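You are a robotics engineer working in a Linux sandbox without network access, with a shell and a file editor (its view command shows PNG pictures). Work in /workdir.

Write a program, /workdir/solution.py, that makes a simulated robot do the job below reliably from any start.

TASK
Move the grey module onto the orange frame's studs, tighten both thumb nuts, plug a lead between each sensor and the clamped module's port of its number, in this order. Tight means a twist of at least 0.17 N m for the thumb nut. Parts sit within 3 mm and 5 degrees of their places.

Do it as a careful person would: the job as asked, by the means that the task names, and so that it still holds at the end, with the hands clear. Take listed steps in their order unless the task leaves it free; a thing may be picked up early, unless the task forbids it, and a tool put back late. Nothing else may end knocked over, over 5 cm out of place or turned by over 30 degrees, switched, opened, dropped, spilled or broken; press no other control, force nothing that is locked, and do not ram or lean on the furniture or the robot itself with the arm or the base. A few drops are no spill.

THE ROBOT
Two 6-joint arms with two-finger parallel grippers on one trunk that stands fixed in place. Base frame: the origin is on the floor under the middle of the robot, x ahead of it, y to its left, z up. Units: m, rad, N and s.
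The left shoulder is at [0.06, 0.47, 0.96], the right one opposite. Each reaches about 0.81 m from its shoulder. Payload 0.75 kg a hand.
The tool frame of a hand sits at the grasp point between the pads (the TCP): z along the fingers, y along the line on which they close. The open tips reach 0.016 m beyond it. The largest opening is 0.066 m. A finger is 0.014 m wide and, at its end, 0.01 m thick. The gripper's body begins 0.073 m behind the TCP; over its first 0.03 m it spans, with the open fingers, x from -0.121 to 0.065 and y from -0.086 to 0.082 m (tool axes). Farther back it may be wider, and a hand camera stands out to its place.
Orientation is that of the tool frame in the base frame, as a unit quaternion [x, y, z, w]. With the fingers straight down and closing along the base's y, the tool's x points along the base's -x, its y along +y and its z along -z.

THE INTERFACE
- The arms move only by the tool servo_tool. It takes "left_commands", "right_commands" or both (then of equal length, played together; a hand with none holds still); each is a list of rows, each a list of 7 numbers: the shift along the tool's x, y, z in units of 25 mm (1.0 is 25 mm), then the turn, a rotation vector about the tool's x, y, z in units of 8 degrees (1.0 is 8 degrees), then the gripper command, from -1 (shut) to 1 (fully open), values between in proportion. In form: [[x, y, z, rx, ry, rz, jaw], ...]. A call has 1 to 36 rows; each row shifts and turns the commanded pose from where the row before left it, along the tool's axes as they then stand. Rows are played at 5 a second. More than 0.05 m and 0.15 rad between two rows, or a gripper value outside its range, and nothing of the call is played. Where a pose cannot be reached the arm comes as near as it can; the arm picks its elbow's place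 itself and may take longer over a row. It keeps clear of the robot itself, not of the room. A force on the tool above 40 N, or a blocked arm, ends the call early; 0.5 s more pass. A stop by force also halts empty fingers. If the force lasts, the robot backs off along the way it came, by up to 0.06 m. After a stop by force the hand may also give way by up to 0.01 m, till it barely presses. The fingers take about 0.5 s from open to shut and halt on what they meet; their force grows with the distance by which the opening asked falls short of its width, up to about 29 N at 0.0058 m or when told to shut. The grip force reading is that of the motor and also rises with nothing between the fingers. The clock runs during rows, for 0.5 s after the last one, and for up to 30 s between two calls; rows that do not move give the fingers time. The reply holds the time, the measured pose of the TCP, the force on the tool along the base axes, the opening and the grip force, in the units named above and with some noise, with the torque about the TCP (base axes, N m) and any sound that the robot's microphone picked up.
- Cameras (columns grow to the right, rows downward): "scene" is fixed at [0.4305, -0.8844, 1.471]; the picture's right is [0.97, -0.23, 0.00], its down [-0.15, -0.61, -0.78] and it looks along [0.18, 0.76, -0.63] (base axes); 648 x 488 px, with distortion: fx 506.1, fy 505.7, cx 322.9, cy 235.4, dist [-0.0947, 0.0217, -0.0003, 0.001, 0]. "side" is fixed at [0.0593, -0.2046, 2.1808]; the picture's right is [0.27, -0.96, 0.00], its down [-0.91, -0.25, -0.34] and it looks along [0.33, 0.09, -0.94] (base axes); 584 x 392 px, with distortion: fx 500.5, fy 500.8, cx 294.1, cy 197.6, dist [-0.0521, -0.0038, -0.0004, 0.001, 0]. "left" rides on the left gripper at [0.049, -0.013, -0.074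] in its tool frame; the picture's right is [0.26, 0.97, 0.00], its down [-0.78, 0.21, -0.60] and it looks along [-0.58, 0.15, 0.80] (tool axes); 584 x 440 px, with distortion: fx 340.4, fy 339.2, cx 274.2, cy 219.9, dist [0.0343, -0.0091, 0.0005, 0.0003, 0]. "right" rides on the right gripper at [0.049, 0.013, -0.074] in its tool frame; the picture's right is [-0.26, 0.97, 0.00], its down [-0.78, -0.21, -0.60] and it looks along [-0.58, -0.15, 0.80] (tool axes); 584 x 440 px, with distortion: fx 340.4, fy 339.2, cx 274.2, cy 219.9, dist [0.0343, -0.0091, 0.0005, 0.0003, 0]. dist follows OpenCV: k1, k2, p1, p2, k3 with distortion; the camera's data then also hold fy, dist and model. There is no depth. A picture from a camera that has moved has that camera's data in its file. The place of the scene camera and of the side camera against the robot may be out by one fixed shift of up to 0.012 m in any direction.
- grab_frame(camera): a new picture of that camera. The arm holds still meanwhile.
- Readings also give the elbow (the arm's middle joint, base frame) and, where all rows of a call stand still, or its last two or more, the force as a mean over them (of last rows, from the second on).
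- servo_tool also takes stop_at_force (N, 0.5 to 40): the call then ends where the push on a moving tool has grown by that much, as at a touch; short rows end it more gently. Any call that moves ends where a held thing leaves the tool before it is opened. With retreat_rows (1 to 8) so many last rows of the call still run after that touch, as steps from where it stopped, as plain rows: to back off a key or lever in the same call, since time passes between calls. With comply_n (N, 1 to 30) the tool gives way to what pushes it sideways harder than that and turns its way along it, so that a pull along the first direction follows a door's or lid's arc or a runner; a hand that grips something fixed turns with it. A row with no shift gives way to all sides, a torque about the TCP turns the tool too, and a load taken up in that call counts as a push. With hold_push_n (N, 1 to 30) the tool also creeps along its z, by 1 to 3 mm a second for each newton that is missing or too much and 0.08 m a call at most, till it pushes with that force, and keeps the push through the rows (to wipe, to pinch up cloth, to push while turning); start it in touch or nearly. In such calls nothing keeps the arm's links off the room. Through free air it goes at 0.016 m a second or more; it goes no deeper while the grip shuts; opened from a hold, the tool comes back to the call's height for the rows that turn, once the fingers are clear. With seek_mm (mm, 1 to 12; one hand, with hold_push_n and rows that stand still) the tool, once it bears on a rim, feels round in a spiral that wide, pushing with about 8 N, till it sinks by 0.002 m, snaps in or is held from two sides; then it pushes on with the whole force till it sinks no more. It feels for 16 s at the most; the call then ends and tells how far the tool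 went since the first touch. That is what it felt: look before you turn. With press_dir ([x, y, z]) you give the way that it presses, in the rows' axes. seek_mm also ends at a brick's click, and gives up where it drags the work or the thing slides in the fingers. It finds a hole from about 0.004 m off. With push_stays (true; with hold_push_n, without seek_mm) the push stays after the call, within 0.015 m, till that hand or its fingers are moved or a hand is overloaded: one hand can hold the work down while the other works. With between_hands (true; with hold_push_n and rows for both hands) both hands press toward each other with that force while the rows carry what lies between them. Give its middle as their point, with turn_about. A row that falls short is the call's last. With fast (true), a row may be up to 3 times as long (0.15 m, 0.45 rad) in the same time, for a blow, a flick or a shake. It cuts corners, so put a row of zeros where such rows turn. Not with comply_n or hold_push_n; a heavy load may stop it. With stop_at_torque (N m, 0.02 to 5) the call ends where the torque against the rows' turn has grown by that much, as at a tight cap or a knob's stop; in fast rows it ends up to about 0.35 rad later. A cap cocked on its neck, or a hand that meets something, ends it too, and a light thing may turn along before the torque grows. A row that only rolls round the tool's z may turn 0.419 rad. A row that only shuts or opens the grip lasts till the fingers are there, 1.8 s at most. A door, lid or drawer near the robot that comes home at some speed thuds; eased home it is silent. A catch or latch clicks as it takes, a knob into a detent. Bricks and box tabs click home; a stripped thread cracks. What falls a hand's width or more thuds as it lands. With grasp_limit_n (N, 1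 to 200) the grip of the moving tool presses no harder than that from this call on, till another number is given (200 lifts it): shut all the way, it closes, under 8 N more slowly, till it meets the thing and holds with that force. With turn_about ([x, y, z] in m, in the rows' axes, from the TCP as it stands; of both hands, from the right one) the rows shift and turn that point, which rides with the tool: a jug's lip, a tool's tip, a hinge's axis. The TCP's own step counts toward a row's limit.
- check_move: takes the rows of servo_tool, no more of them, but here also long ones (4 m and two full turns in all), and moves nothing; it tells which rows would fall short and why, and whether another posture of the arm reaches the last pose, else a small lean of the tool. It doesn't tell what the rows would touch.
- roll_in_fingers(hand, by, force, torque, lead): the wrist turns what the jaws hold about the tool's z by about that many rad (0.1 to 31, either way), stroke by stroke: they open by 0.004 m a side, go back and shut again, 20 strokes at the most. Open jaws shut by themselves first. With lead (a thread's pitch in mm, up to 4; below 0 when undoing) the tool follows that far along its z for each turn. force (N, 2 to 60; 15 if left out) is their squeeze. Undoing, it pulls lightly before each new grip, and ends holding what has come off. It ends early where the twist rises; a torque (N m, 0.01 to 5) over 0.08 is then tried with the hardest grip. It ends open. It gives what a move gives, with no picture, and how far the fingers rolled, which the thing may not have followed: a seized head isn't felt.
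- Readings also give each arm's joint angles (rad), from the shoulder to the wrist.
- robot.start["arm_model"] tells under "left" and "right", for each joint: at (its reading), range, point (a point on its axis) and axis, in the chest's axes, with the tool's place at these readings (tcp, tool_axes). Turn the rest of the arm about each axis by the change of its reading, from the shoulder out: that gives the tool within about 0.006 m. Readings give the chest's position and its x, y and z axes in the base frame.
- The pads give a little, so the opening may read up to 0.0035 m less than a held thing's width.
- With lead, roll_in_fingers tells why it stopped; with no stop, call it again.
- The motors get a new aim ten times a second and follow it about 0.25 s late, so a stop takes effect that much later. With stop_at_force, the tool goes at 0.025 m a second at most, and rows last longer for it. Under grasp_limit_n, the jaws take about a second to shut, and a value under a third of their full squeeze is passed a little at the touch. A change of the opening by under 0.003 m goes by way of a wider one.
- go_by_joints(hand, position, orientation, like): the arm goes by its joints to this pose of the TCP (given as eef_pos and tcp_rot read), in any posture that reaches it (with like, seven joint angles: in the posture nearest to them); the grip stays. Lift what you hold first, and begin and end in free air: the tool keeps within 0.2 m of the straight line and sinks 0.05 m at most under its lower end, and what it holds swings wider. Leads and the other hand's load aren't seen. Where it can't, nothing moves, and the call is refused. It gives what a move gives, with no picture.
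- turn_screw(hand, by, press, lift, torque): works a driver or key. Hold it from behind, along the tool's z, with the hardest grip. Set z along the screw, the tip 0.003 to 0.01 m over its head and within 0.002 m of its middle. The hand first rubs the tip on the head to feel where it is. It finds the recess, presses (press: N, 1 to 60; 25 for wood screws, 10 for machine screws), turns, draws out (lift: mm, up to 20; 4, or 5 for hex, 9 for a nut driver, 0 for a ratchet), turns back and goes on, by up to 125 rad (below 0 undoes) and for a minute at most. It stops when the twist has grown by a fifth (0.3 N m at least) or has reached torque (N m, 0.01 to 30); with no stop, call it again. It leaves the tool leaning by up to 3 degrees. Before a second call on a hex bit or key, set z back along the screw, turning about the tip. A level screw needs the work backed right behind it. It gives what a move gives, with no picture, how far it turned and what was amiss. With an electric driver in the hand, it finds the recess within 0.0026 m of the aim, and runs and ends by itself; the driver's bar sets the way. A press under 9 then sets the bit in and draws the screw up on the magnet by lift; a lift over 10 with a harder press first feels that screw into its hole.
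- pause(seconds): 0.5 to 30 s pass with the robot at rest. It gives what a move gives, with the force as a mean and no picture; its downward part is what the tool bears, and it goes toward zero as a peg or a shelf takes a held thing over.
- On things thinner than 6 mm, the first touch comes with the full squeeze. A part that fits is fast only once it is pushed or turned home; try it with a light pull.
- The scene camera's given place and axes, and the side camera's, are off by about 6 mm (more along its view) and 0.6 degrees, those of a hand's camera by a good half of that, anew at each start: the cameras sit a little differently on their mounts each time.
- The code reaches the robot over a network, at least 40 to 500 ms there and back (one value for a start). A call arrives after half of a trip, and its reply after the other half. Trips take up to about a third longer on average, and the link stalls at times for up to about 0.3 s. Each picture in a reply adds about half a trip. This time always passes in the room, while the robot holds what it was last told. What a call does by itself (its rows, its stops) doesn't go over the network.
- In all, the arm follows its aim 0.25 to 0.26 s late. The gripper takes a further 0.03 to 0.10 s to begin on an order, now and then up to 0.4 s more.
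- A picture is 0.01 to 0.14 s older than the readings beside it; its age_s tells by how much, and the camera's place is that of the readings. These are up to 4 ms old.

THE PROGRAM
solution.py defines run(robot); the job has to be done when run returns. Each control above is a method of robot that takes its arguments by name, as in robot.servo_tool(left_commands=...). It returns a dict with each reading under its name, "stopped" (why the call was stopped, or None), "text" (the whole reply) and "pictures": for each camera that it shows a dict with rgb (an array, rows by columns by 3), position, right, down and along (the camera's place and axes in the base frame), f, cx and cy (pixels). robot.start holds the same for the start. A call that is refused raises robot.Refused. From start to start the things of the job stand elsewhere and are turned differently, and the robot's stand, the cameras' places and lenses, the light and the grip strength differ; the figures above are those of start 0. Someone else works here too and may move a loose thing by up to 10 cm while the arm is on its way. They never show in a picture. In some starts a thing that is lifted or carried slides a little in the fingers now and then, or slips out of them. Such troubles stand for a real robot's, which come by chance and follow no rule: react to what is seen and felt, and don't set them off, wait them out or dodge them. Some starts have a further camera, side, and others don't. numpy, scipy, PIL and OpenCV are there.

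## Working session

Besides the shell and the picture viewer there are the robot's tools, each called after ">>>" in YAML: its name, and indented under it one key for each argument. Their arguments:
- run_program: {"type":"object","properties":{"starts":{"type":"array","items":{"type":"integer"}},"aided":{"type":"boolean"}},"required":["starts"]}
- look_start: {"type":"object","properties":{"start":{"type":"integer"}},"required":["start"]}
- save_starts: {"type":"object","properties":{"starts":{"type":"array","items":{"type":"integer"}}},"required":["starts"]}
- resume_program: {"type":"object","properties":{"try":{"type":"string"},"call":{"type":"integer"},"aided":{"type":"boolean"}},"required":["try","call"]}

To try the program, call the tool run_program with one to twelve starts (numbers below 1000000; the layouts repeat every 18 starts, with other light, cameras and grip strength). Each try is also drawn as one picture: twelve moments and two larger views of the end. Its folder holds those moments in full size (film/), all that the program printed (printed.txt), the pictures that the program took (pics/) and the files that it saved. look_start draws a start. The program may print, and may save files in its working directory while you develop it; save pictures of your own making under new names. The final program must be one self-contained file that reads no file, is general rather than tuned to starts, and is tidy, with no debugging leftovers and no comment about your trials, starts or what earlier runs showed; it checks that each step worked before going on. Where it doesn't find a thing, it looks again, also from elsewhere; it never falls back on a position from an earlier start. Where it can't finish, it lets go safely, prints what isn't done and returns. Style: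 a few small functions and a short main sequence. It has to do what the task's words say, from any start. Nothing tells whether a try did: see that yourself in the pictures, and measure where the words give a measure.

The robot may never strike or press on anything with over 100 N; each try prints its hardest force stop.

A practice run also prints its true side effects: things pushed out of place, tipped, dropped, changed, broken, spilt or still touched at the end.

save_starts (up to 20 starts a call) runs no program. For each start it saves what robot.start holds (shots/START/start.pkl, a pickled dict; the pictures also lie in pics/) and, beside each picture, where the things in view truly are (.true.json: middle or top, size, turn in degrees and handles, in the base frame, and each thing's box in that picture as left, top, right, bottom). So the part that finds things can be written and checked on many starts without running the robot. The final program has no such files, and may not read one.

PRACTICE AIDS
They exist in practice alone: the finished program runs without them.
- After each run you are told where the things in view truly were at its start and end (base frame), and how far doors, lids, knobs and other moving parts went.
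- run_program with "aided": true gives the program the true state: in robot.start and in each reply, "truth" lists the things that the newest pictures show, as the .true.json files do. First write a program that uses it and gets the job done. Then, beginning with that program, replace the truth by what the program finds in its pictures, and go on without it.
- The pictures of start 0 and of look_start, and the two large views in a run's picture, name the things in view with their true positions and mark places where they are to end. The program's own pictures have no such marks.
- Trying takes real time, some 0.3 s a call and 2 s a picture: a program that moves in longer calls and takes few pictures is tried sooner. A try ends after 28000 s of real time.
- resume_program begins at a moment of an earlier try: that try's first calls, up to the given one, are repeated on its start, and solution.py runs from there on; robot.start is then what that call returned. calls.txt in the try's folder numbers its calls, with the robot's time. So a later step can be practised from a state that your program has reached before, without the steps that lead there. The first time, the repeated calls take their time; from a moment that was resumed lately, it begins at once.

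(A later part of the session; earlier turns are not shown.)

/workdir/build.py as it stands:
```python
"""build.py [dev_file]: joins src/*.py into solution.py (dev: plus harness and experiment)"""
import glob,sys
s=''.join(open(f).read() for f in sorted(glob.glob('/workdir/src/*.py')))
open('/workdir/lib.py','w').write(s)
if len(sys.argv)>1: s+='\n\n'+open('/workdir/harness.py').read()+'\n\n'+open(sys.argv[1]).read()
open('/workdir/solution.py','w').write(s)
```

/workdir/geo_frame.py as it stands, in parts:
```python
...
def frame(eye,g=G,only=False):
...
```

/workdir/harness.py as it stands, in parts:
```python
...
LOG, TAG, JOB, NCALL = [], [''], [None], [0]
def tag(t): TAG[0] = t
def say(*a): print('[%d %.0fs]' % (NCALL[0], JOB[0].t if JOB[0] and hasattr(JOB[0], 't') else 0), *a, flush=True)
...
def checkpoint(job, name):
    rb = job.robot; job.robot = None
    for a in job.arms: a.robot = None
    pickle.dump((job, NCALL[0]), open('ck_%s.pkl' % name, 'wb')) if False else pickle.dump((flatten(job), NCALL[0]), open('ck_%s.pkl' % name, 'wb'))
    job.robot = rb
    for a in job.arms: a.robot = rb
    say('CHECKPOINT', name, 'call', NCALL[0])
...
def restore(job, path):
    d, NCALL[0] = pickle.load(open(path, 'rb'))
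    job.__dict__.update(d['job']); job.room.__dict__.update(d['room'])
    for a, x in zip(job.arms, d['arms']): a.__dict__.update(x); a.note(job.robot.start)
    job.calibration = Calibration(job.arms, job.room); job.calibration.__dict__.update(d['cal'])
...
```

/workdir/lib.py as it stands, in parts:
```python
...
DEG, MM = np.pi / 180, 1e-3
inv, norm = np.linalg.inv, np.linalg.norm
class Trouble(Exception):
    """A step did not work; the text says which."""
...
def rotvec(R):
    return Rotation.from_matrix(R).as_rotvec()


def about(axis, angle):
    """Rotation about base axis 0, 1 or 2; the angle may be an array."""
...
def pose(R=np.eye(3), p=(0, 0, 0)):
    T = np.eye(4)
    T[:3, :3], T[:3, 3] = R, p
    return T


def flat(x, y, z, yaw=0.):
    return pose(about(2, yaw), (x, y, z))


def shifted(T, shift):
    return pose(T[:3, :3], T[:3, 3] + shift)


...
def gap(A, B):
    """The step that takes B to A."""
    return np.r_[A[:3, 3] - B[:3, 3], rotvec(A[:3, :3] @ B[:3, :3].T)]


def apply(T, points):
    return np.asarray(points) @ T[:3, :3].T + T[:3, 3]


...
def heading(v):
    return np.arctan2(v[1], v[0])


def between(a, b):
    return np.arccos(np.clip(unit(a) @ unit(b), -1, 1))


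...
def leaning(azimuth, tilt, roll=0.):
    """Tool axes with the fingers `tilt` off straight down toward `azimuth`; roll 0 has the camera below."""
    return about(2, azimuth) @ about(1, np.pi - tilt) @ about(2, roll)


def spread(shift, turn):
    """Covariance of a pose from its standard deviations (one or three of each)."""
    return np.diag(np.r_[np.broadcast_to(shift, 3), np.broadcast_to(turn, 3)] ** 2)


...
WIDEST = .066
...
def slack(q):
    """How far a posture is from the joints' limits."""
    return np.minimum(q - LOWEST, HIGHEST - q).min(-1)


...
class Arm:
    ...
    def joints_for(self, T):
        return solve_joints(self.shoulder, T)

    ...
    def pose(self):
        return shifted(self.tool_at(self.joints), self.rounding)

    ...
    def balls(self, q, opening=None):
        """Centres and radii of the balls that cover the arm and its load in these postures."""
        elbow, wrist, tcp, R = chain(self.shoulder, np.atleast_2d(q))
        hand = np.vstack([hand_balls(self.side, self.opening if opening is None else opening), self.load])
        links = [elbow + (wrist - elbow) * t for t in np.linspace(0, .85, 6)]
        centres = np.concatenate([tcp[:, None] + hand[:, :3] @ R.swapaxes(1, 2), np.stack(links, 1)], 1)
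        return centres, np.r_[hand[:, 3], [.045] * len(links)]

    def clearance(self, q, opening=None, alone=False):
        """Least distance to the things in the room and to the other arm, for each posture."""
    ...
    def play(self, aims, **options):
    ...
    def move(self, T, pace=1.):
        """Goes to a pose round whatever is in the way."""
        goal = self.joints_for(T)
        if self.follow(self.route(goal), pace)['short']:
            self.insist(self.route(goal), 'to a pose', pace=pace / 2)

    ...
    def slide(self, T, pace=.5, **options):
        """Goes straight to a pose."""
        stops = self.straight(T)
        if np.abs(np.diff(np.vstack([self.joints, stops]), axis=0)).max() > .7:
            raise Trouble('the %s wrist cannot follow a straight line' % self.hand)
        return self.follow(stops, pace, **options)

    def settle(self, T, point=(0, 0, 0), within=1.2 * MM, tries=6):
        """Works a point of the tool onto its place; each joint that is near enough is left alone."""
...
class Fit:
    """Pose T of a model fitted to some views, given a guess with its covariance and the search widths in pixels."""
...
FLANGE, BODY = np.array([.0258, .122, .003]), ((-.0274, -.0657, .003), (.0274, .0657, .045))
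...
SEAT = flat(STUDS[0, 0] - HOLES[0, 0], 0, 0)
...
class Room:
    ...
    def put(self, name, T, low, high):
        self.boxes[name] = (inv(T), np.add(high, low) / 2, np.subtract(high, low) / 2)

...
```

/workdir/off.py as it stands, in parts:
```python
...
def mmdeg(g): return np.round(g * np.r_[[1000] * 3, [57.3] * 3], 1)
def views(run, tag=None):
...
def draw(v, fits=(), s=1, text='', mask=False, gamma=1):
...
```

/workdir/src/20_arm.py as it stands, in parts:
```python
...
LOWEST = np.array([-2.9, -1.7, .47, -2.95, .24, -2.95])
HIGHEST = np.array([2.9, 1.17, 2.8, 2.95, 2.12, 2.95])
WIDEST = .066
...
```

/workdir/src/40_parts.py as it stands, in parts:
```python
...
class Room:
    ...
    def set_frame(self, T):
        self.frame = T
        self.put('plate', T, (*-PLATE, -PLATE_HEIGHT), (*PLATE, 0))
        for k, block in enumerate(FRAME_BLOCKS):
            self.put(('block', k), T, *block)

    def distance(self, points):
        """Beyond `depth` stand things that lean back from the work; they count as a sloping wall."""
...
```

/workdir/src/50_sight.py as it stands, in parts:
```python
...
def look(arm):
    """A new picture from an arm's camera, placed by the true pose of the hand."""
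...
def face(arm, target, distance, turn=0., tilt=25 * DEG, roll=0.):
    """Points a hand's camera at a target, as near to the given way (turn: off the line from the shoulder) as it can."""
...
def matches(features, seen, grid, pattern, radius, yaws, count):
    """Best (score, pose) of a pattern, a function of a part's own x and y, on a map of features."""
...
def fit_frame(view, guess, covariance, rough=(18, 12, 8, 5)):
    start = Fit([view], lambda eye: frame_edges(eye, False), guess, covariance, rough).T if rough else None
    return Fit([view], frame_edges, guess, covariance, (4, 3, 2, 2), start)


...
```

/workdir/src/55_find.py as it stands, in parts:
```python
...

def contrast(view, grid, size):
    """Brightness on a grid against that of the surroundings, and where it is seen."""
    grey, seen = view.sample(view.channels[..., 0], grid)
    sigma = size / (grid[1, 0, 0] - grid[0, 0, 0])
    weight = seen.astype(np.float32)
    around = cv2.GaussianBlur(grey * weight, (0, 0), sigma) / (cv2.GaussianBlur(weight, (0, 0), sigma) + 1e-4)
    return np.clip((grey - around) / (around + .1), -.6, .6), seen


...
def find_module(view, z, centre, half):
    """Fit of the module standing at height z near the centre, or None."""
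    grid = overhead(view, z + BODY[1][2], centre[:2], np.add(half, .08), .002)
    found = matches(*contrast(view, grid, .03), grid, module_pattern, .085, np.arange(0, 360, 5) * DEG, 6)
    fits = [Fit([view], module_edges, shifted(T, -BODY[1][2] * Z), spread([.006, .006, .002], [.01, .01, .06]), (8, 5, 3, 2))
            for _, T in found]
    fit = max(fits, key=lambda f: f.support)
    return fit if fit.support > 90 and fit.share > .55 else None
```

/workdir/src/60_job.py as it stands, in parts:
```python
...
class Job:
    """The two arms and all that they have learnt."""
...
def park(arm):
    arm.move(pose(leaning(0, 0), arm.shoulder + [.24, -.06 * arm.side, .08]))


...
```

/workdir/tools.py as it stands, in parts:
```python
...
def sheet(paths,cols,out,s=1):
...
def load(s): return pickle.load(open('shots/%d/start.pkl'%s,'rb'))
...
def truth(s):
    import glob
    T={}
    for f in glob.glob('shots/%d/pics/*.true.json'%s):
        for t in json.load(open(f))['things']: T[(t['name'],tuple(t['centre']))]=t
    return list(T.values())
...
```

```bash
cd /workdir && python3 - <<'E'
s=open('src/55_find.py').read()
s=s.replace('''    fits = [Fit([view], module_edges, shifted(T, -BODY[1][2] * Z), spread([.006, .006, .002], [.01, .01, .06]), (8, 5, 3, 2))
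            for _, T in found]
    fit = max(fits, key=lambda f: f.support)
''','''    loose = spread([.006, .006, .002], [.01, .01, .06])
    fit = best_fit([view], module_edges, [shifted(T, -BODY[1][2] * Z) for _, T in found], loose)
    fit = best_fit([view], module_edges, [fit.T, fit.T @ flat(0, 0, 0, np.pi)], loose)
''')
s=s.replace('''def contrast(''','''def best_fit(views, model, guesses, covariance, reaches=(8, 5, 3, 2)):
    return max((Fit(views, model, T, covariance, reaches) for T in guesses), key=lambda fit: fit.support)


def contrast(''')
open('src/55_find.py','w').write(s)
E
cat > src/62_module.py <<'E'


# ---------------------------------------------------------------- the module

MODULE_BALLS = np.array([(0, y, .026, .029) for y in (-.045, -.015, .015, .045)]
                        + [(x, y, .003, .006) for x in (-.02, .02) for y in (-.117, -.085, .085, .117)])


def search_places(job, arm, near=None):
    """Points to look at: round where a thing was last, then all over the arm's part of the table."""
    last = [] if near is None else [(*near[:2], job.room.table)]
    sweep = [(x, y * arm.side, job.room.table) for x, y in ((.42, .3), (.6, .33), (.56, .16), (.36, .14), (.45, .5))]
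    return np.array(last + sweep + [job.room.frame[:3, 3]])


def from_above(arm, point, distance, attempt=0):
    return face(arm, np.asarray(point), distance, (0, .5, -.5)[attempt % 3], 32 * DEG, (2.6, -2.6)[attempt % 2] * arm.side)


def place_module(room, T):
    room.put('module', T, *BODY)
    room.put('flange', T, FLANGE * [-1, -1, 0], FLANGE)


def locate_module(job, near=None):
    """Pose of the module, wherever it stands on the table or the frame."""
    arms = job.arms if near is None or near[1] > job.room.frame[1, 3] - .02 else job.arms[::-1]
    for arm in arms:
        park(arm.other)
        for attempt, point in enumerate(search_places(job, arm, near)):
            view = from_above(arm, point, .33, attempt)
            for z in (job.room.table, job.room.frame[2, 3]):
                rough = find_module(view, z, point, .22)
                if rough:
                    place_module(job.room, rough.T)
                    close = from_above(arm, rough.T[:3, 3], .22, attempt)
                    fit = find_module(close, z, rough.T[:3, 3], .05)
                    if fit:
                        T = Fit([close], module_edges, fit.T, spread(.01, .1), (3, 2, 2)).T
                        place_module(job.room, T)
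                        return T
    raise Trouble('the module is nowhere to be seen')


def module_grips():
    """Tool poses in the module's axes that take its body across the width, and what each costs."""
    grips, costs = [], []
    for tilt, way, roll, along in itertools.product(np.arange(0, 61, 10) * DEG, (1, -1), (0, np.pi), (0, .012, .024, .036)):
        R = leaning(way * np.pi / 2, tilt, roll)
        grips.append(pose(R, np.array([0, -way * along, .025 + .004 * np.sin(tilt)]) - .008 * R[:, 2]))
        costs.append(.6 * tilt ** 2 + 25 * along)
    return grips, np.array(costs)


def grip_costs(job, arm, grips, T):
    """For each grip, what it costs this arm to come down on the module at T; infinite where it cannot."""
    boxes = dict(job.room.boxes)
    place_module(job.room, T)
    qs = np.array([[arm.joints_for(shifted(T @ G, lift * Z)) for G in grips] for lift in (0, .03, .06)])
    room = np.min([arm.clearance(q, WIDEST, alone=True) for q in qs], 0)
    job.room.boxes = boxes
    free = slack(qs).min(0)
    smooth = np.abs(qs[0] - qs[2]).max(1) < .8
    return np.where((free > .02) & (room > .0015) & smooth, 4 * np.maximum(.25 - free, 0), np.inf)


def module_plan(job, T):
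    """The next carry (arm, grip, where to): to the studs, or to a stop from which an arm can get it there."""
    frame, (grips, costs) = job.room.frame, module_grips()
    stops = [frame @ flat(.008, y, 0) for y in (.05, .02, -.02)]
    stops += [flat(*T[:3, 3], heading(T[:3, 0]) + turn) for turn in (1.5, -1.5)]
    places = [T, frame @ SEAT] + stops
    table = np.array([[grip_costs(job, arm, grips, place) for place in places] for arm in job.arms])
    legs = table[:, :, None] + table[:, None] + costs + .7
    onward = np.r_[np.inf, 0, legs[:, 2:, 1].min((0, 2))]
    onward[2:] = np.minimum(onward[2:], (legs[:, 2:, 2:].min((0, 3)) + onward[2:]).min(1))
    total = legs[:, 0] + onward[:, None]
    if not np.isfinite(total.min()):
        raise Trouble('no grip gets the module to the studs')
    k, goal, grip = np.unravel_index(total.argmin(), total.shape)
    return job.arms[k], grips[grip], places[goal], goal == 1


def pick_module(job, arm, T, grip):
    """True when the module has been lifted."""
    arm.grip(WIDEST)
    arm.move(shifted(T @ grip, .055 * Z))
    arm.settle(shifted(T @ grip, .045 * Z), within=2 * MM, tries=3)
    arm.slide(T @ grip)
    if arm.settle(T @ grip, within=2 * MM, tries=3) < 5 * MM:
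        arm.grip(0., grasp_limit_n=200)
    if abs(arm.width - 2 * BODY[1][0]) > .005:
        arm.grip(WIDEST)
        arm.slide(shifted(arm.pose, .06 * Z))
        return False
    for name in ('module', 'flange'):
        job.room.boxes.pop(name, None)
    arm.load = np.c_[apply(inv(grip), MODULE_BALLS[:, :3]), MODULE_BALLS[:, 3]]
    arm.slide(shifted(arm.pose, .07 * Z))
    return True


def held_module(job, arm, view, grip):
    """The grip on the module as a picture shows it, or None."""
    guess = arm.pose @ inv(grip)
    guesses = [arm.pose @ pose(about(1, a * DEG)) @ inv(grip) for a in (0, 4, -4, 9, -9, 15, -15)]
    fit = best_fit([view], module_edges, guesses, spread(.006, .06), (14, 9, 6, 4, 3, 2))
    return inv(fit.T) @ arm.pose if fit.support > 70 and fit.share > .45 else None
E
cat > t8.py <<'E'
from off import *; from tools import load, truth
import time
FR={0:(.549,-.039),1:(.552,-.047),2:(.497,.042),3:(.506,-.103),4:(.454,-.002),5:(.408,-.058),6:(.498,-.1),7:(.448,-.006),8:(.445,-.098),9:(.549,0),10:(.45,0),11:(.45,.052),12:(.546,-.051),13:(.551,.003),14:(.445,-.056),15:(.445,.052),16:(.511,.031),17:(.499,-.105)}
class R: pass
def mk(s):
    r=R(); r.start=load(s); job=Job(r); job.room.set_frame(flat(*FR[s],.782)); job.room.depth=FR[s][0]+.12; return job
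if __name__=='__main__':
  for s in range(18):
    job=mk(s); t=[t for t in truth(s) if 'module' in t['name']][0]; T=flat(*t['centre'][:2],.74,np.radians(t['yaw']+90)); out=[]
    for k in range(3):
        try: arm,G,P,last=module_plan(job,T)
        except Trouble as e: out.append('FAIL'); break
        out.append((arm.hand,'tilt',round(np.degrees(between(G[:3,2],-Z))),'camdown' if G[2,0]<0 else 'camup','y',round((G[1,3]+.008*G[1,2])*1000),'to',(inv(job.room.frame)@P)[:2,3].round(2).tolist(),'slack',round(float(slack(arm.joints_for(P@G))),2))); T=P
        if last: break
    print(s,*out)
E
time python3 t8.py
```

```text
0 ('left', 'tilt', 50, 'camdown', 'y', 0, 'to', [0.01, 0.05], 'slack', 0.06) ('right', 'tilt', 50, 'camdown', 'y', -24, 'to', [0.04, 0.0], 'slack', 0.03)
1 ('left', 'tilt', 40, 'camdown', 'y', 24, 'to', [0.01, 0.05], 'slack', 0.05) ('right', 'tilt', 50, 'camdown', 'y', -24, 'to', [0.04, 0.0], 'slack', 0.04)
2 ('left', 'tilt', 40, 'camdown', 'y', 0, 'to', [0.04, 0.0], 'slack', 0.2)
3 ('right', 'tilt', 50, 'camdown', 'y', -36, 'to', [0.04, 0.0], 'slack', 0.31)
4 ('left', 'tilt', 40, 'camdown', 'y', 0, 'to', [0.04, 0.0], 'slack', 0.24)
5 ('left', 'tilt', 40, 'camup', 'y', 0, 'to', [0.04, 0.0], 'slack', 0.23)
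6 ('left', 'tilt', 50, 'camdown', 'y', 0, 'to', [0.01, 0.05], 'slack', 0.09) ('right', 'tilt', 30, 'camdown', 'y', 0, 'to', [0.04, 0.0], 'slack', 0.28)
7 ('left', 'tilt', 40, 'camdown', 'y', 0, 'to', [0.04, 0.0], 'slack', 0.25)
8 ('left', 'tilt', 40, 'camdown', 'y', 0, 'to', [0.01, 0.05], 'slack', 0.24) ('right', 'tilt', 10, 'camdown', 'y', 0, 'to', [0.04, 0.0], 'slack', 0.34)
9 FAIL
10 ('left', 'tilt', 40, 'camdown', 'y', 0, 'to', [0.04, 0.0], 'slack', 0.26)
11 ('left', 'tilt', 20, 'camdown', 'y', 0, 'to', [0.04, 0.0], 'slack', 0.29)
12 ('left', 'tilt', 50, 'camdown', 'y', 0, 'to', [0.01, 0.05], 'slack', 0.03) ('right', 'tilt', 50, 'camdown', 'y', -12, 'to', [0.04, 0.0], 'slack', 0.05)
13 FAIL
14 ('left', 'tilt', 40, 'camdown', 'y', 0, 'to', [0.04, 0.0], 'slack', 0.11)
15 ('left', 'tilt', 20, 'camdown', 'y', 0, 'to', [0.04, 0.0], 'slack', 0.3)
16 ('left', 'tilt', 40, 'camdown', 'y', 0, 'to', [0.04, 0.0], 'slack', 0.11)
17 ('left', 'tilt', 50, 'camdown', 'y', 0, 'to', [0.01, 0.05], 'slack', 0.07) ('right', 'tilt', 20, 'camdown', 'y', 0, 'to', [0.04, 0.0], 'slack', 0.25)
real	0m20.117s
user	0m20.116s
sys	0m0.136s
```

```bash
cd /workdir && python3 - <<'E'
from t8 import *
job=mk(13); grips,costs=module_grips(); T=job.room.frame@SEAT; place_module(job.room,T); arm=job.left
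for G in grips:
    if G[1,2]<-.6 and G[2,0]<0:
        q=arm.joints_for(T@G); c,r=arm.balls(q,WIDEST); d=job.room.distance(c)[0]-r; k=d.argmin()
        print(round(np.degrees(between(G[:3,2],-Z))),round((G[1,3]+.008*G[1,2])*1000),q,round(slack(q),2),round(d[k]*1000,1),k,apply(inv(job.room.frame),c[0,k])*1000)
E
```

```text
40 0 [-0.56  1.36  0.2  -0.61  1.23  1.11] -0.27 -14.4 0 [59.11 11.54 24.46]
40 12 [-0.54  1.36  0.2  -0.62  1.24  1.13] -0.27 -9.2 0 [64.32 19.99 24.54]
40 24 [-0.53  1.36  0.2  -0.62  1.25  1.14] -0.27 -4.0 0 [69.48 28.69 24.63]
40 36 [-0.51  1.36  0.2  -0.63  1.26  1.16] -0.27 1.1 0 [74.6  37.65 24.71]
50 0 [-0.53  1.4   0.2  -0.81  1.16  1.24] -0.27 -3.5 0 [70.03  3.85 25.47]
50 12 [-0.51  1.4   0.2  -0.81  1.17  1.25] -0.27 1.6 0 [75.14 12.85 25.31]
50 24 [-0.49  1.29  0.41 -0.85  1.11  1.35] -0.12 3.6 0 [77.1  23.75 25.25]
50 36 [-0.47  1.23  0.54 -0.88  1.08  1.42] -0.06 3.6 8 [ 3.1  35.75 25.25]
60 0 [-0.5   1.41  0.28 -1.04  1.09  1.42] -0.24 3.6 8 [ 3.1  -0.73 25.73]
60 12 [-0.48  1.31  0.48 -1.09  1.05  1.53] -0.14 3.6 0 [77.1  11.27 25.73]
60 24 [-0.46  1.26  0.59 -1.12  1.04  1.59] -0.09 3.6 8 [ 3.1  23.27 25.73]
60 36 [-0.44  1.22  0.67 -1.14  1.04  1.65] -0.05 3.6 0 [77.1  35.27 25.73]
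```

```bash
cd /workdir && sed -i 's/HIGHEST = np.array(\[2.9, 1.17,/HIGHEST = np.array([2.9, 1.215,/' src/20_arm.py && sed -i 's/np.arange(0, 61, 10) \* DEG, (1, -1), (0, np.pi), (0, .012, .024, .036))/np.r_[0:40:10, 40:61:5] * DEG, (1, -1), (0, np.pi), np.arange(5) * .0125)/' src/62_module.py && python3 t8.py | grep -E "^(0|1|9|13|12) " ; cat > e2.py <<'E'
def experiment(job):
    s = int(os.getcwd().split('start')[-1].split('_')[0])
    restore(job, '/workdir/runs/009_start%d/ck_survey.pkl' % s); F = job.room.frame
    tag('locate'); T = locate_module(job); say('module', T[:3, 3] * 1000, rotvec(T[:3, :3]) * 57.3)
    while True:
        arm, grip, place, last = module_plan(job, T); park(arm.other)
        say(arm.hand, 'grip', grip[:3, 3] * 1000, grip[:3, 2], last)
        tag('pick'); ok = pick_module(job, arm, T, grip); say('picked', ok, arm.width, arm.force); look(arm)
        if not ok: return
        arm.move(shifted(place @ grip, .04 * Z), .6)
        tag('held')
        far = apply(shifted(place, .04 * Z), [0, -.06 * arm.side, .01])
        for lift in (.04, .017):
            arm.settle(shifted(place @ grip, lift * Z), point=apply(inv(grip), [0, 0, 0]))
            v = from_above(arm.other, far, .2) if lift == .04 else look(arm.other)
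            f = fit_frame(v, F, spread(.004, .02), (6,)); say('frame', mmdeg(gap(f.T, F)), int(f.support))
            g = held_module(job, arm, v, grip)
            if g is not None:
                say('grip change', mmdeg(gap(inv(g), inv(grip))), 'module vs place', mmdeg(gap(arm.pose @ inv(g), place))); grip = g
        if last:
            arm.settle(shifted(place @ grip, .016 * Z), point=apply(inv(grip), [0, 0, 0]), within=.8 * MM)
            say('hover', mmdeg(gap(arm.pose @ inv(grip), place)), arm.force); checkpoint(job, 'hover')
        for z in (.01, .004, -.002, -.006) if last else (.003, -.004):
            arm.slide(shifted(place @ grip, z * Z), .25, free=False); say(z, mmdeg(gap(arm.pose @ inv(grip), place)), arm.force)
        v = look(arm.other); g = held_module(job, arm, v, grip); say('seen', mmdeg(gap(arm.pose @ inv(g), place)))
        arm.grip(WIDEST); arm.load = np.zeros((0, 4)); arm.slide(shifted(arm.pose, .07 * Z)); place_module(job.room, place)
        v = look(arm.other); f = Fit([v], module_edges, place, spread(.006, .06)); say('released', mmdeg(gap(f.T, place)), int(f.support)); T = f.T
        if last: break
    park(arm); park(arm.other); checkpoint(job, 'module')
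E
python3 build.py e2.py
```

```text
0 ('left', 'tilt', 45, 'camdown', 'y', 0, 'to', [0.01, 0.05], 'slack', 0.09) ('right', 'tilt', 50, 'camdown', 'y', -12, 'to', [0.04, 0.0], 'slack', 0.04)
1 ('left', 'tilt', 50, 'camdown', 'y', 0, 'to', [0.01, 0.05], 'slack', 0.06) ('right', 'tilt', 50, 'camdown', 'y', -12, 'to', [0.04, 0.0], 'slack', 0.05)
9 ('left', 'tilt', 45, 'camdown', 'y', 50, 'to', [0.04, 0.0], 'slack', 0.02)
12 ('left', 'tilt', 45, 'camdown', 'y', 0, 'to', [0.01, 0.05], 'slack', 0.06) ('right', 'tilt', 45, 'camdown', 'y', -12, 'to', [0.04, 0.0], 'slack', 0.09)
13 ('left', 'tilt', 0, 'camup', 'y', 0, 'to', [-0.07, 0.31], 'slack', 0.6) ('left', 'tilt', 0, 'camup', 'y', 0, 'to', [-0.07, 0.31], 'slack', 0.6) ('left', 'tilt', 50, 'camdown', 'y', 50, 'to', [0.04, 0.0], 'slack', 0.04)
```

>>> resume_program:
  try: "009_start4"
  call: 45
  aided: true

```text
start 4: the program ran to its end; ended at 248 s after 36 calls; force stops 0; side effects: none; picture: runs/010_start4/film.png
truly, at the start (base frame, m): small electronic module middle [0.314, 0.247, 0.763], turned -90.0 degrees; thumb nut middle [0.444, 0.385, 0.75], turned -88.0 degrees; thumb nut middle [0.54, 0.29, 0.75], turned -38.0 degrees; sensor lead middle [0.287, -0.363, 0.748]; lead plug middle [0.303, -0.273, 0.749], turned -22.0 degrees; lead plug middle [0.333, -0.285, 0.747], turned -37.0 degrees; sensor lead middle [0.42, -0.387, 0.743]; lead plug middle [0.396, -0.298, 0.747], turned 3.0 degrees; lead plug middle [0.437, -0.292, 0.747], turned 3.0 degrees; sensor lead middle [0.5, -0.366, 0.743]; lead plug middle [0.471, -0.275, 0.747], turned -178.0 degrees; lead plug middle [0.51, -0.271, 0.747], turned -175.0 degrees; sensor lead middle [0.574, -0.28, 0.743]; lead plug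 middle [0.61, -0.192, 0.747], turned 142.0 degrees; lead plug middle [0.643, -0.214, 0.747], turned 145.0 degrees
truly, at the end (base frame, m): small electronic module middle [0.491, 0.0, 0.805], turned -90.0 degrees; thumb nut middle [0.444, 0.385, 0.75], turned -88.0 degrees; thumb nut middle [0.54, 0.29, 0.75], turned -38.0 degrees; sensor lead middle [0.287, -0.363, 0.748]; lead plug middle [0.303, -0.273, 0.749], turned -22.0 degrees; lead plug middle [0.333, -0.285, 0.747], turned -37.0 degrees; sensor lead middle [0.42, -0.387, 0.743]; lead plug middle [0.396, -0.298, 0.747], turned 3.0 degrees; lead plug middle [0.437, -0.292, 0.747], turned 3.0 degrees; sensor lead middle [0.5, -0.366, 0.743]; lead plug middle [0.471, -0.275, 0.747], turned -178.0 degrees; lead plug middle [0.51, -0.271, 0.747], turned -175.0 degrees; sensor lead middle [0.574, -0.28, 0.743]; lead plug middle [0.61, -0.192, 0.747], turned 142.0 degrees; lead plug middle [0.643, -0.214, 0.747], turned 145.0 degrees
[50 176s] module [317.75 244.45 741.81] [-0.16 -0.06 -0.25]
[51 179s] left grip [-0.    4.   33.93] [ 0.   -0.5  -0.87] True
[58 195s] picked True 0.0559 [ -0.1  -0.5 -10.6]
[65 218s] frame [-0.8 -0.2 -0.1  0.1  0.   0. ] 181
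[65 218s] grip change [ 0.6 -0.7  0.2 -0.1  0.1 -0. ] module vs place [ 1.1  0.5 40.3  0.3 -0.2  0.1]
[69 222s] frame [ 0.2  0.  -0.   0.1 -0.1 -0.2] 193
[69 222s] grip change [-0.1  1.  -0.   0.   0.1  0.4] module vs place [ 1.  -0.  16.   0.1 -0.  -0.3]
[70 223s] hover [ 0.1  0.2 16.4  0.2  0.1 -0.4] [ 13.2 -11.3  -7.6]
[70 223s] CHECKPOINT hover call 70
[71 224s] 0.01 [ 1.4 -1.  14.4 -0.4 -0.4  0. ] [ 6.  -5.2  1.5]
[72 225s] 0.004 [ 1.5 -1.2 14.1 -0.6 -0.5 -0.1] [ 5.8 -2.8  5.6]
[73 227s] -0.002 [ 1.6 -1.4 14.  -0.6 -0.7 -0. ] [-3.4  6.2  9.1]
[74 228s] -0.006 [ 1.6 -1.5 14.  -0.6 -0.6 -0.1] [-16.   17.3  10.5]
[75 228s] seen [ 0.8 -1.3 13.6  0.  -0.2  0. ]
[78 232s] released [ 0.4  0.   0.9 -0.2 -0.1 -0. ] 146
[81 248s] CHECKPOINT module call 81
[81 248s] cpu 5
```

```bash
cd /workdir && python3 - <<'E'
from off import *
V=views('010_start4'); print(len(V))
F=V[0].e['frame']
ims=[]
for v in V[1:]:
    f=Fit([v],module_edges,F@SEAT,spread(.01,.05)) 
    ims.append(draw(v,text=v.e['n']))
sheet(ims[:6],3,'v/a.png',1)
E
```

```text
7
```

View /workdir/v/a.png

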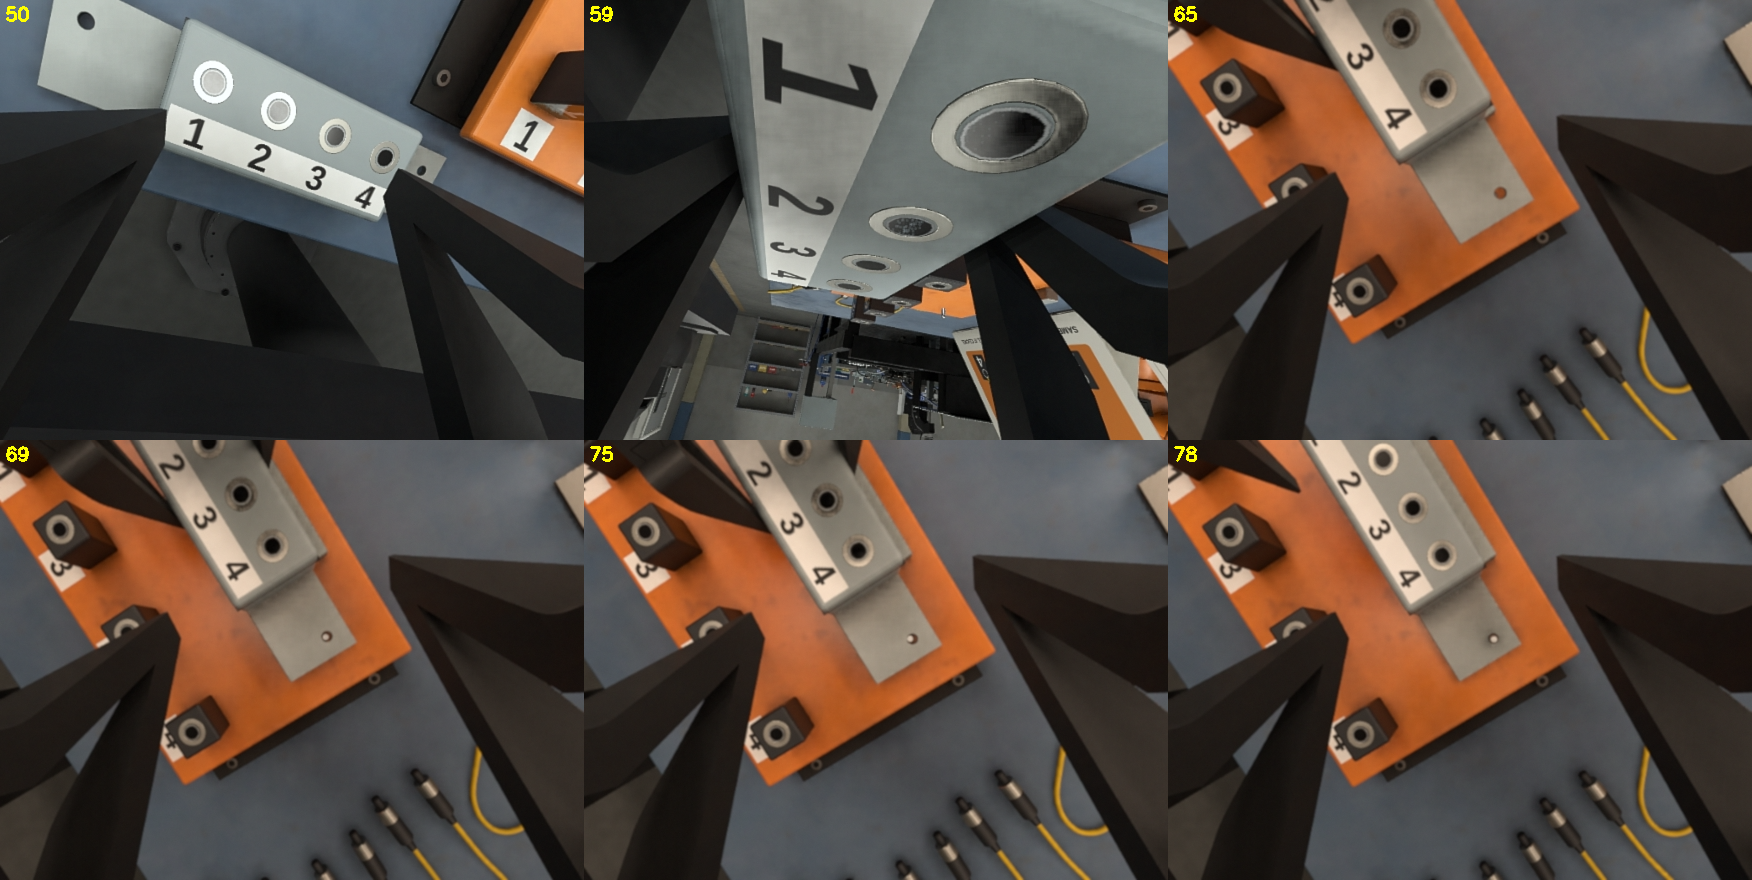

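```bash
cd /workdir && head -2 runs/010_start4/calls.txt; tail -2 runs/010_start4/calls.txt; cat > e3.py <<'E'
def experiment(job):
    restore(job, '/workdir/runs/010_start4/ck_hover.pkl'); F = job.room.frame; arm = job.left; place = F @ SEAT
    v = look(arm.other); grip = inv(place) @ shifted(arm.pose, -.016 * Z); grip = held_module(job, arm, v, grip)
    now = lambda: mmdeg(gap(arm.pose @ inv(grip), place))
    for off, mode in (((0, 0), 'push'), ((.002, .001), 'seek'), ((-.002, .002), 'seek'), ((.0015, 0), 'comply'), ((0, .0015), 'push')):
        arm.settle(shifted(place @ grip, [*off, .018]), point=apply(inv(grip), [0, 0, 0]), within=.8 * MM); say(mode, 'hover', now(), arm.force)
        down = (arm.pose[:3, :3].T @ -Z).round(4).tolist(); t = job.t
        if mode == 'seek': arm.play([arm.aim] * 2, hold_push_n=8, seek_mm=4, press_dir=down)
        if mode == 'push': arm.play([arm.aim] * 15, hold_push_n=8, press_dir=down)
        if mode == 'comply': arm.slide(shifted(place @ grip, [*off, -.01]), .25, free=False, comply_n=2)
        say('   after', now(), arm.force, 'dt', round(job.t - t, 1))
        v = look(arm.other); g = held_module(job, arm, v, grip); say('   seen', mmdeg(gap(arm.pose @ inv(g), place)))
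        arm.aim = arm.reading
        arm.slide(shifted(arm.pose, .02 * Z)); say('   up', now(), arm.force)
E
python3 build.py e3.py
```

```text
1 6.4 s servo_tool
2 11.1 s servo_tool
80 241.6 s servo_tool
81 247.8 s servo_tool
```

>>> resume_program:
  try: "010_start4"
  call: 70
  aided: true

```text
start 4: the program ran to its end; ended at 259 s after 17 calls; force stops 0; side effects: mod unit is still touched; picture: runs/011_start4/film.png
truly, at the start (base frame, m): small electronic module middle [0.314, 0.247, 0.763], turned -90.0 degrees; thumb nut middle [0.444, 0.385, 0.75], turned -88.0 degrees; thumb nut middle [0.54, 0.29, 0.75], turned -38.0 degrees; sensor lead middle [0.287, -0.363, 0.748]; lead plug middle [0.303, -0.273, 0.749], turned -22.0 degrees; lead plug middle [0.333, -0.285, 0.747], turned -37.0 degrees; sensor lead middle [0.42, -0.387, 0.743]; lead plug middle [0.396, -0.298, 0.747], turned 3.0 degrees; lead plug middle [0.437, -0.292, 0.747], turned 3.0 degrees; sensor lead middle [0.5, -0.366, 0.743]; lead plug middle [0.471, -0.275, 0.747], turned -178.0 degrees; lead plug middle [0.51, -0.271, 0.747], turned -175.0 degrees; sensor lead middle [0.574, -0.28, 0.743]; lead plug middle [0.61, -0.192, 0.747], turned 142.0 degrees; lead plug middle [0.643, -0.214, 0.747], turned 145.0 degrees
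truly, at the end (base frame, m): small electronic module middle [0.49, -0.001, 0.805], turned -90.0 degrees; thumb nut middle [0.444, 0.385, 0.75], turned -88.0 degrees; thumb nut middle [0.54, 0.29, 0.75], turned -38.0 degrees; sensor lead middle [0.287, -0.363, 0.748]; lead plug middle [0.303, -0.273, 0.749], turned -22.0 degrees; lead plug middle [0.333, -0.285, 0.747], turned -37.0 degrees; sensor lead middle [0.42, -0.387, 0.743]; lead plug middle [0.396, -0.298, 0.747], turned 3.0 degrees; lead plug middle [0.437, -0.292, 0.747], turned 3.0 degrees; sensor lead middle [0.5, -0.366, 0.743]; lead plug middle [0.471, -0.275, 0.747], turned -178.0 degrees; lead plug middle [0.51, -0.271, 0.747], turned -175.0 degrees; sensor lead middle [0.574, -0.28, 0.743]; lead plug middle [0.61, -0.192, 0.747], turned 142.0 degrees; lead plug middle [0.643, -0.214, 0.747], turned 145.0 degrees; leaflet middle [0.784, 0.156, 0.873], turned -82.0 degrees
[76 228s] push hover [ 0.6  0.2 18.2 -0.1 -0.1  0.2] [ 14.2 -11.9  -1.8]
[77 232s]    after [ 6.9 -4.7  4.4 -1.8 -1.8  0.5] [-3.   3.6  9.2] dt 3.9
[78 232s]    seen [ 0.9 -1.1  1.1  0.  -0.3 -0.1]
[79 234s]    up [ 5.6 -4.6 21.9 -1.9 -1.7  0.2] [-0.3  1.4 -4.1]
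[85 239s] seek hover [ 0.6  2.  18.5  0.3 -0.  -0.2] [ 3.3 -1.8 -1.6]
[86 259s] servo_tool {'hold_push_n': 8, 'seek_mm': 4, 'press_dir': [0.5276, -0.0131, 0.8494]} | the left tool went since the first touch: [-0.0004, -0.0009, -0.0001]
[86 259s]    after [ 8.4 -2.5  4.7 -2.3 -2.2 -0.2] [-5.6  3.   6.9] dt 19.3
Traceback (most recent call last):
ValueError: not enough values to unpack (expected 2, got 0)

During handling of the above exception, another exception occurred:

Traceback (most recent call last):
  File "solution.py", line 1000, in run
    try: experiment(job)
         ~~~~~~~~~~^^^^^
  File "solution.py", line 1017, in experiment
    v = look(arm.other); g = held_module(job, arm, v, grip); say('   seen', mmdeg(gap(arm.pose @ inv(g), place)))
                                                                                                 ~~~^^^
numpy.linalg.LinAlgError: 0-dimensional array given. Array must be at least two-dimensional

[87 259s] cpu 1
```

```bash
cd /workdir
cat > e4.py <<'E'
def experiment(job):
    restore(job, '/workdir/runs/009_start4/ck_survey.pkl'); F = job.room.frame; arm = job.right
    arm.grip(0.)
    for az, tilt, roll, p in ((.5, 35, 2.5, [.03, .02, 0]), (1.2, 15, 0, [0.02, -.06, 0]), (.3, 20, 1.5, [0.02, -.03, 0])):
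        R = leaning(az, tilt * DEG, roll); T = pose(R, apply(F, p) - R[:, 2] * .0163 + .003 * Z)
        arm.move(shifted(T, .03 * Z)); say('posture', arm.joints)
        for dz in (.01, 0, -.005, -.01, -.02, -.03, -.01, .01):
            arm.slide(shifted(T, dz * Z), .3, free=False); v = look(arm); f = fit_frame(v, F, spread(.01, .05), (14, 9, 6))
            true = F @ inv(f.T) @ arm.pose
            say(dz, 'read', mmdeg(gap(arm.pose, T)), 'true-read', mmdeg(gap(true, arm.pose)), 'dq', np.degrees(arm.joints_for(true) - arm.joints_for(arm.pose)).round(1), arm.force, int(f.support))
        arm.slide(shifted(T, .04 * Z))
E
python3 build.py e4.py
```

```text
(no output)
```

>>> resume_program:
  try: "009_start4"
  call: 45
  aided: true

```text
start 4: the program ran to its end; ended at 236 s after 56 calls; force stops 2, the hardest at 46 N; side effects: none; picture: runs/012_start4/film.png
truly, at the start (base frame, m): small electronic module middle [0.314, 0.247, 0.763], turned -90.0 degrees; thumb nut middle [0.444, 0.385, 0.75], turned -88.0 degrees; thumb nut middle [0.54, 0.29, 0.75], turned -38.0 degrees; sensor lead middle [0.287, -0.363, 0.748]; lead plug middle [0.303, -0.273, 0.749], turned -22.0 degrees; lead plug middle [0.333, -0.285, 0.747], turned -37.0 degrees; sensor lead middle [0.42, -0.387, 0.743]; lead plug middle [0.396, -0.298, 0.747], turned 3.0 degrees; lead plug middle [0.437, -0.292, 0.747], turned 3.0 degrees; sensor lead middle [0.5, -0.366, 0.743]; lead plug middle [0.471, -0.275, 0.747], turned -178.0 degrees; lead plug middle [0.51, -0.271, 0.747], turned -175.0 degrees; sensor lead middle [0.574, -0.28, 0.743]; lead plug middle [0.61, -0.192, 0.747], turned 142.0 degrees; lead plug middle [0.643, -0.214, 0.747], turned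 145.0 degrees
truly, at the end (base frame, m): small electronic module middle [0.314, 0.247, 0.763], turned -90.0 degrees; thumb nut middle [0.444, 0.385, 0.75], turned -88.0 degrees; thumb nut middle [0.54, 0.29, 0.75], turned -38.0 degrees; sensor lead middle [0.287, -0.363, 0.748]; lead plug middle [0.303, -0.273, 0.749], turned -22.0 degrees; lead plug middle [0.333, -0.285, 0.747], turned -37.0 degrees; sensor lead middle [0.42, -0.387, 0.743]; lead plug middle [0.396, -0.298, 0.747], turned 3.0 degrees; lead plug middle [0.437, -0.292, 0.747], turned 3.0 degrees; sensor lead middle [0.5, -0.366, 0.743]; lead plug middle [0.471, -0.275, 0.747], turned -178.0 degrees; lead plug middle [0.51, -0.271, 0.747], turned -175.0 degrees; sensor lead middle [0.574, -0.28, 0.743]; lead plug middle [0.61, -0.192, 0.747], turned 142.0 degrees; lead plug middle [0.643, -0.214, 0.747], turned 145.0 degrees; leaflet middle [0.784, 0.156, 0.873], turned -82.0 degrees
  0.4 -0.7  0. ] true-read [ 0.2  0.6 -1.1 -0.2  0.2  0.3] dq [ 0.   0.4 -0.6  0.   0.6 -0.2] [0.8 0.3 3.9] 7
[74 205s] -0.01 read [ 2.2  1.1 -0.7  0.7 -0.8  0.1] true-read [-0.1  0.8 -0.5 -0.3  0.2  0.2] dq [ 0.1  0.4 -0.7 -0.1  0.7  0.1] [ 2.5  2.2 11. ] 7
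[76 207s] -0.02 read [ 2.3  1.1 -0.8  0.9 -0.9 -0. ] true-read [-0.2  0.8 -0.4 -0.3  0.3  0.3] dq [ 0.1  0.4 -0.7 -0.1  0.8 -0.1] [-12.5 -13.6  19. ] 7
[77 209s] servo_tool {} | stopped in row 4 (right hand): the force on the tool passed its limit at 40 N (the readings are from after the stop); the commanded pose is now the measured one
[78 209s] -0.03 read [ 5.2 -0.4 -0.4  1.1 -1.  -0. ] true-read [-0.2  1.2 -0.9 -0.3 -0.   0.3] dq [ 0.2  0.3 -0.5 -0.3  0.3  0. ] [ 0.6 -0.8  0.3] 10
[80 211s] -0.01 read [ 0.8  6.2  1.8  1.1 -1.3  0.4] true-read [-0.4  0.1 -1.1 -0.4 -0.2  0.2] dq [ 0.2  0.1 -0.  -0.5 -0.   0.3] [-8.6 -9.1  1.2] 10
[82 212s] 0.01 read [ 1.6  5.4 21.2  1.  -0.9  0.3] true-read [-0.3 -0.5 -0.2 -0.3 -0.  -0.1] dq [ 0.1 -0.   0.  -0.3  0.1  0.3] [-2.  -0.4 -4.2] 22
[84 220s] posture [ 0.88  0.8   1.12 -0.23  0.93  2.19]
[86 222s] 0.01 read [ 0.9 -1.3 10.9  0.1 -0.  -0.1] true-read [-0.9 -0.3 -1.3 -0.1 -0.9  0.1] dq [ 0.3 -0.3  1.1 -1.2 -1.1  1. ] [0.2 0.1 2.5] 24
[88 223s] 0 read [ 1.2 -0.6  1.9  0.2 -0.  -0.3] true-read [-0.6 -0.1 -1.2 -0.  -0.5 -0. ] dq [ 0.2 -0.1  0.6 -0.7 -0.6  0.6] [1.6 2.  3.2] 21
[90 224s] -0.005 read [ 1.6 -0.6  1.   0.2 -0.1 -0.3] true-read [-1.1 -0.3 -0.8 -0.  -0.5 -0.1] dq [ 0.2 -0.2  0.7 -0.7 -0.6  0.8] [ 0.1 -1.4  9.2] 21
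[92 226s] -0.01 read [ 1.8 -0.5  0.9  0.2 -0.3 -0.3] true-read [-1.2 -1.6 -0.7  0.3 -0.5  0.1] dq [ 0.1 -0.6  1.6 -0.6 -1.4  0.6] [-3.6 -3.3 13.9] 21
[94 228s] -0.02 read [ 2.1 -0.3  0.8  0.  -0.6 -0.3] true-read [-1.2 -1.4 -0.5  0.3 -0.5  0. ] dq [ 0.1 -0.6  1.5 -0.5 -1.3  0.6] [-12.9 -16.   23.6] 21
[95 231s] servo_tool {} | stopped in row 6 (right hand): the force on the tool passed its limit at 46 N (the readings are from after the stop); the commanded pose is now the measured one
[96 231s] -0.03 read [ 2.1 -0.2  1.3  0.2 -0.6 -0.6] true-read [-1.1 -1.3 -0.8  0.2 -0.7  0.2] dq [ 0.1 -0.6  1.6 -0.8 -1.5  0.6] [-3.1 -3.8  2.9] 22
[98 233s] -0.01 read [ 2.8  3.1  1.2  1.  -0.9  0.2] true-read [-0.7 -1.1 -0.9  0.2 -0.5  0.2] dq [ 0.1 -0.5  1.3 -0.6 -1.3  0.4] [-7.2 -7.4  1.8] 20
[100 234s] 0.01 read [ 4.3  3.7 21.7  1.2 -1.2 -0. ] true-read [-1.7  0.4 -0.5  0.2 -0.9  0.2] dq [ 0.3 -0.5  1.4 -1.1 -1.4  1. ] [-0.9 -0.5 -5.6] 27
[101 236s] cpu 3
```

```bash
cd /workdir && head -c 1500 runs/012_start4/printed.txt; python3 - <<'E'
from off import *
V=views('011_start4')
sheet([draw(v,text=v.e['n'],s=2,gamma=.6)[:500,150:800] for v in V],3,'v/a.png',1)
E
```

```text
[48 176s] posture [ 0.94  0.82  1.19 -0.44  0.6  -3.04]
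[50 178s] 0.01 read [ 0.5 -1.3 10.4 -0.3  0.2  0.1] true-read [-0.6  0.  -1.1 -0.1 -0.9 -0.1] dq [ 0.3 -0.   0.7 -2.4 -0.6  2.2] [-1.4 -0.8  3. ] 23
[52 179s] 0 read [ 0.7 -0.5  3.3 -0.2  0.1  0.3] true-read [-0.9 -0.  -0.9 -0.2 -0.8 -0.3] dq [ 0.4 -0.   0.5 -2.3 -0.3  2.3] [-1.7 -3.3  5.5] 22
[54 181s] -0.005 read [ 0.8 -0.3  3.1 -0.3 -0.1  0.5] true-read [-1.2 -0.1 -0.7  0.  -0.9 -0.2] dq [ 0.3 -0.2  0.9 -2.5 -0.8  2.5] [-6.6 -9.7 11.8] 21
[56 183s] -0.01 read [ 1.1 -0.   2.9 -0.2 -0.3  0.4] true-read [-1.2 -0.1 -0.7  0.1 -0.9  0. ] dq [ 0.3 -0.2  1.  -2.3 -1.   2.2] [-11.8 -14.3  18.5] 22
[58 185s] -0.02 read [ 2.9  2.1  2.9  0.4 -0.7 -0.1] true-read [-1.2 -0.1 -0.9  0.1 -1.   0. ] dq [ 0.3 -0.2  1.  -2.6 -0.9  2.4] [-17.5 -23.6  24.3] 23
[60 187s] -0.03 read [ 5.1  4.7  2.9  0.9 -1.9  0.2] true-read [-1.6  0.  -0.5 -0.1 -0.8 -0.3] dq [ 0.4 -0.1  0.7 -2.5 -0.3  2.6] [-16.5 -20.7  30.9] 23
[62 189s] -0.01 read [ 4.9  4.4  3.3  1.1 -1.3  0.6] true-read [-1.2  0.1 -0.8 -0.2 -0.8 -0.2] dq [ 0.4 -0.   0.5 -2.2 -0.3  2.2] [-0.1 -0.2  9.2] 23
[64 190s] 0.01 read [ 1.1  0.   8.5 -0.3  0.   0.2] true-read [-0.9 -0.1 -1.2 -0.1 -0.8 -0.1] dq [ 0.3 -0.1  0.7 -2.2 -0.6  2.1] [ 7.6 10.7 -4.5] 23
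[66 199s] posture [ 0.73  0.79  1.15  0.14  0.99 -0.54]
[68 200s] 0.01 read [-1.5 -1.6 10.7 -0.1  0.1  0.1] true-read [-0.1 -0.5 -1.2 -0.2  0.3  0. ] dq [-0.1  0.2 -0.2  0.   0.3 -0. ] [2.2 1.1 2. ] 10
[70 202s] 0 read [-1.3 -0.2  1.7  0.  
```

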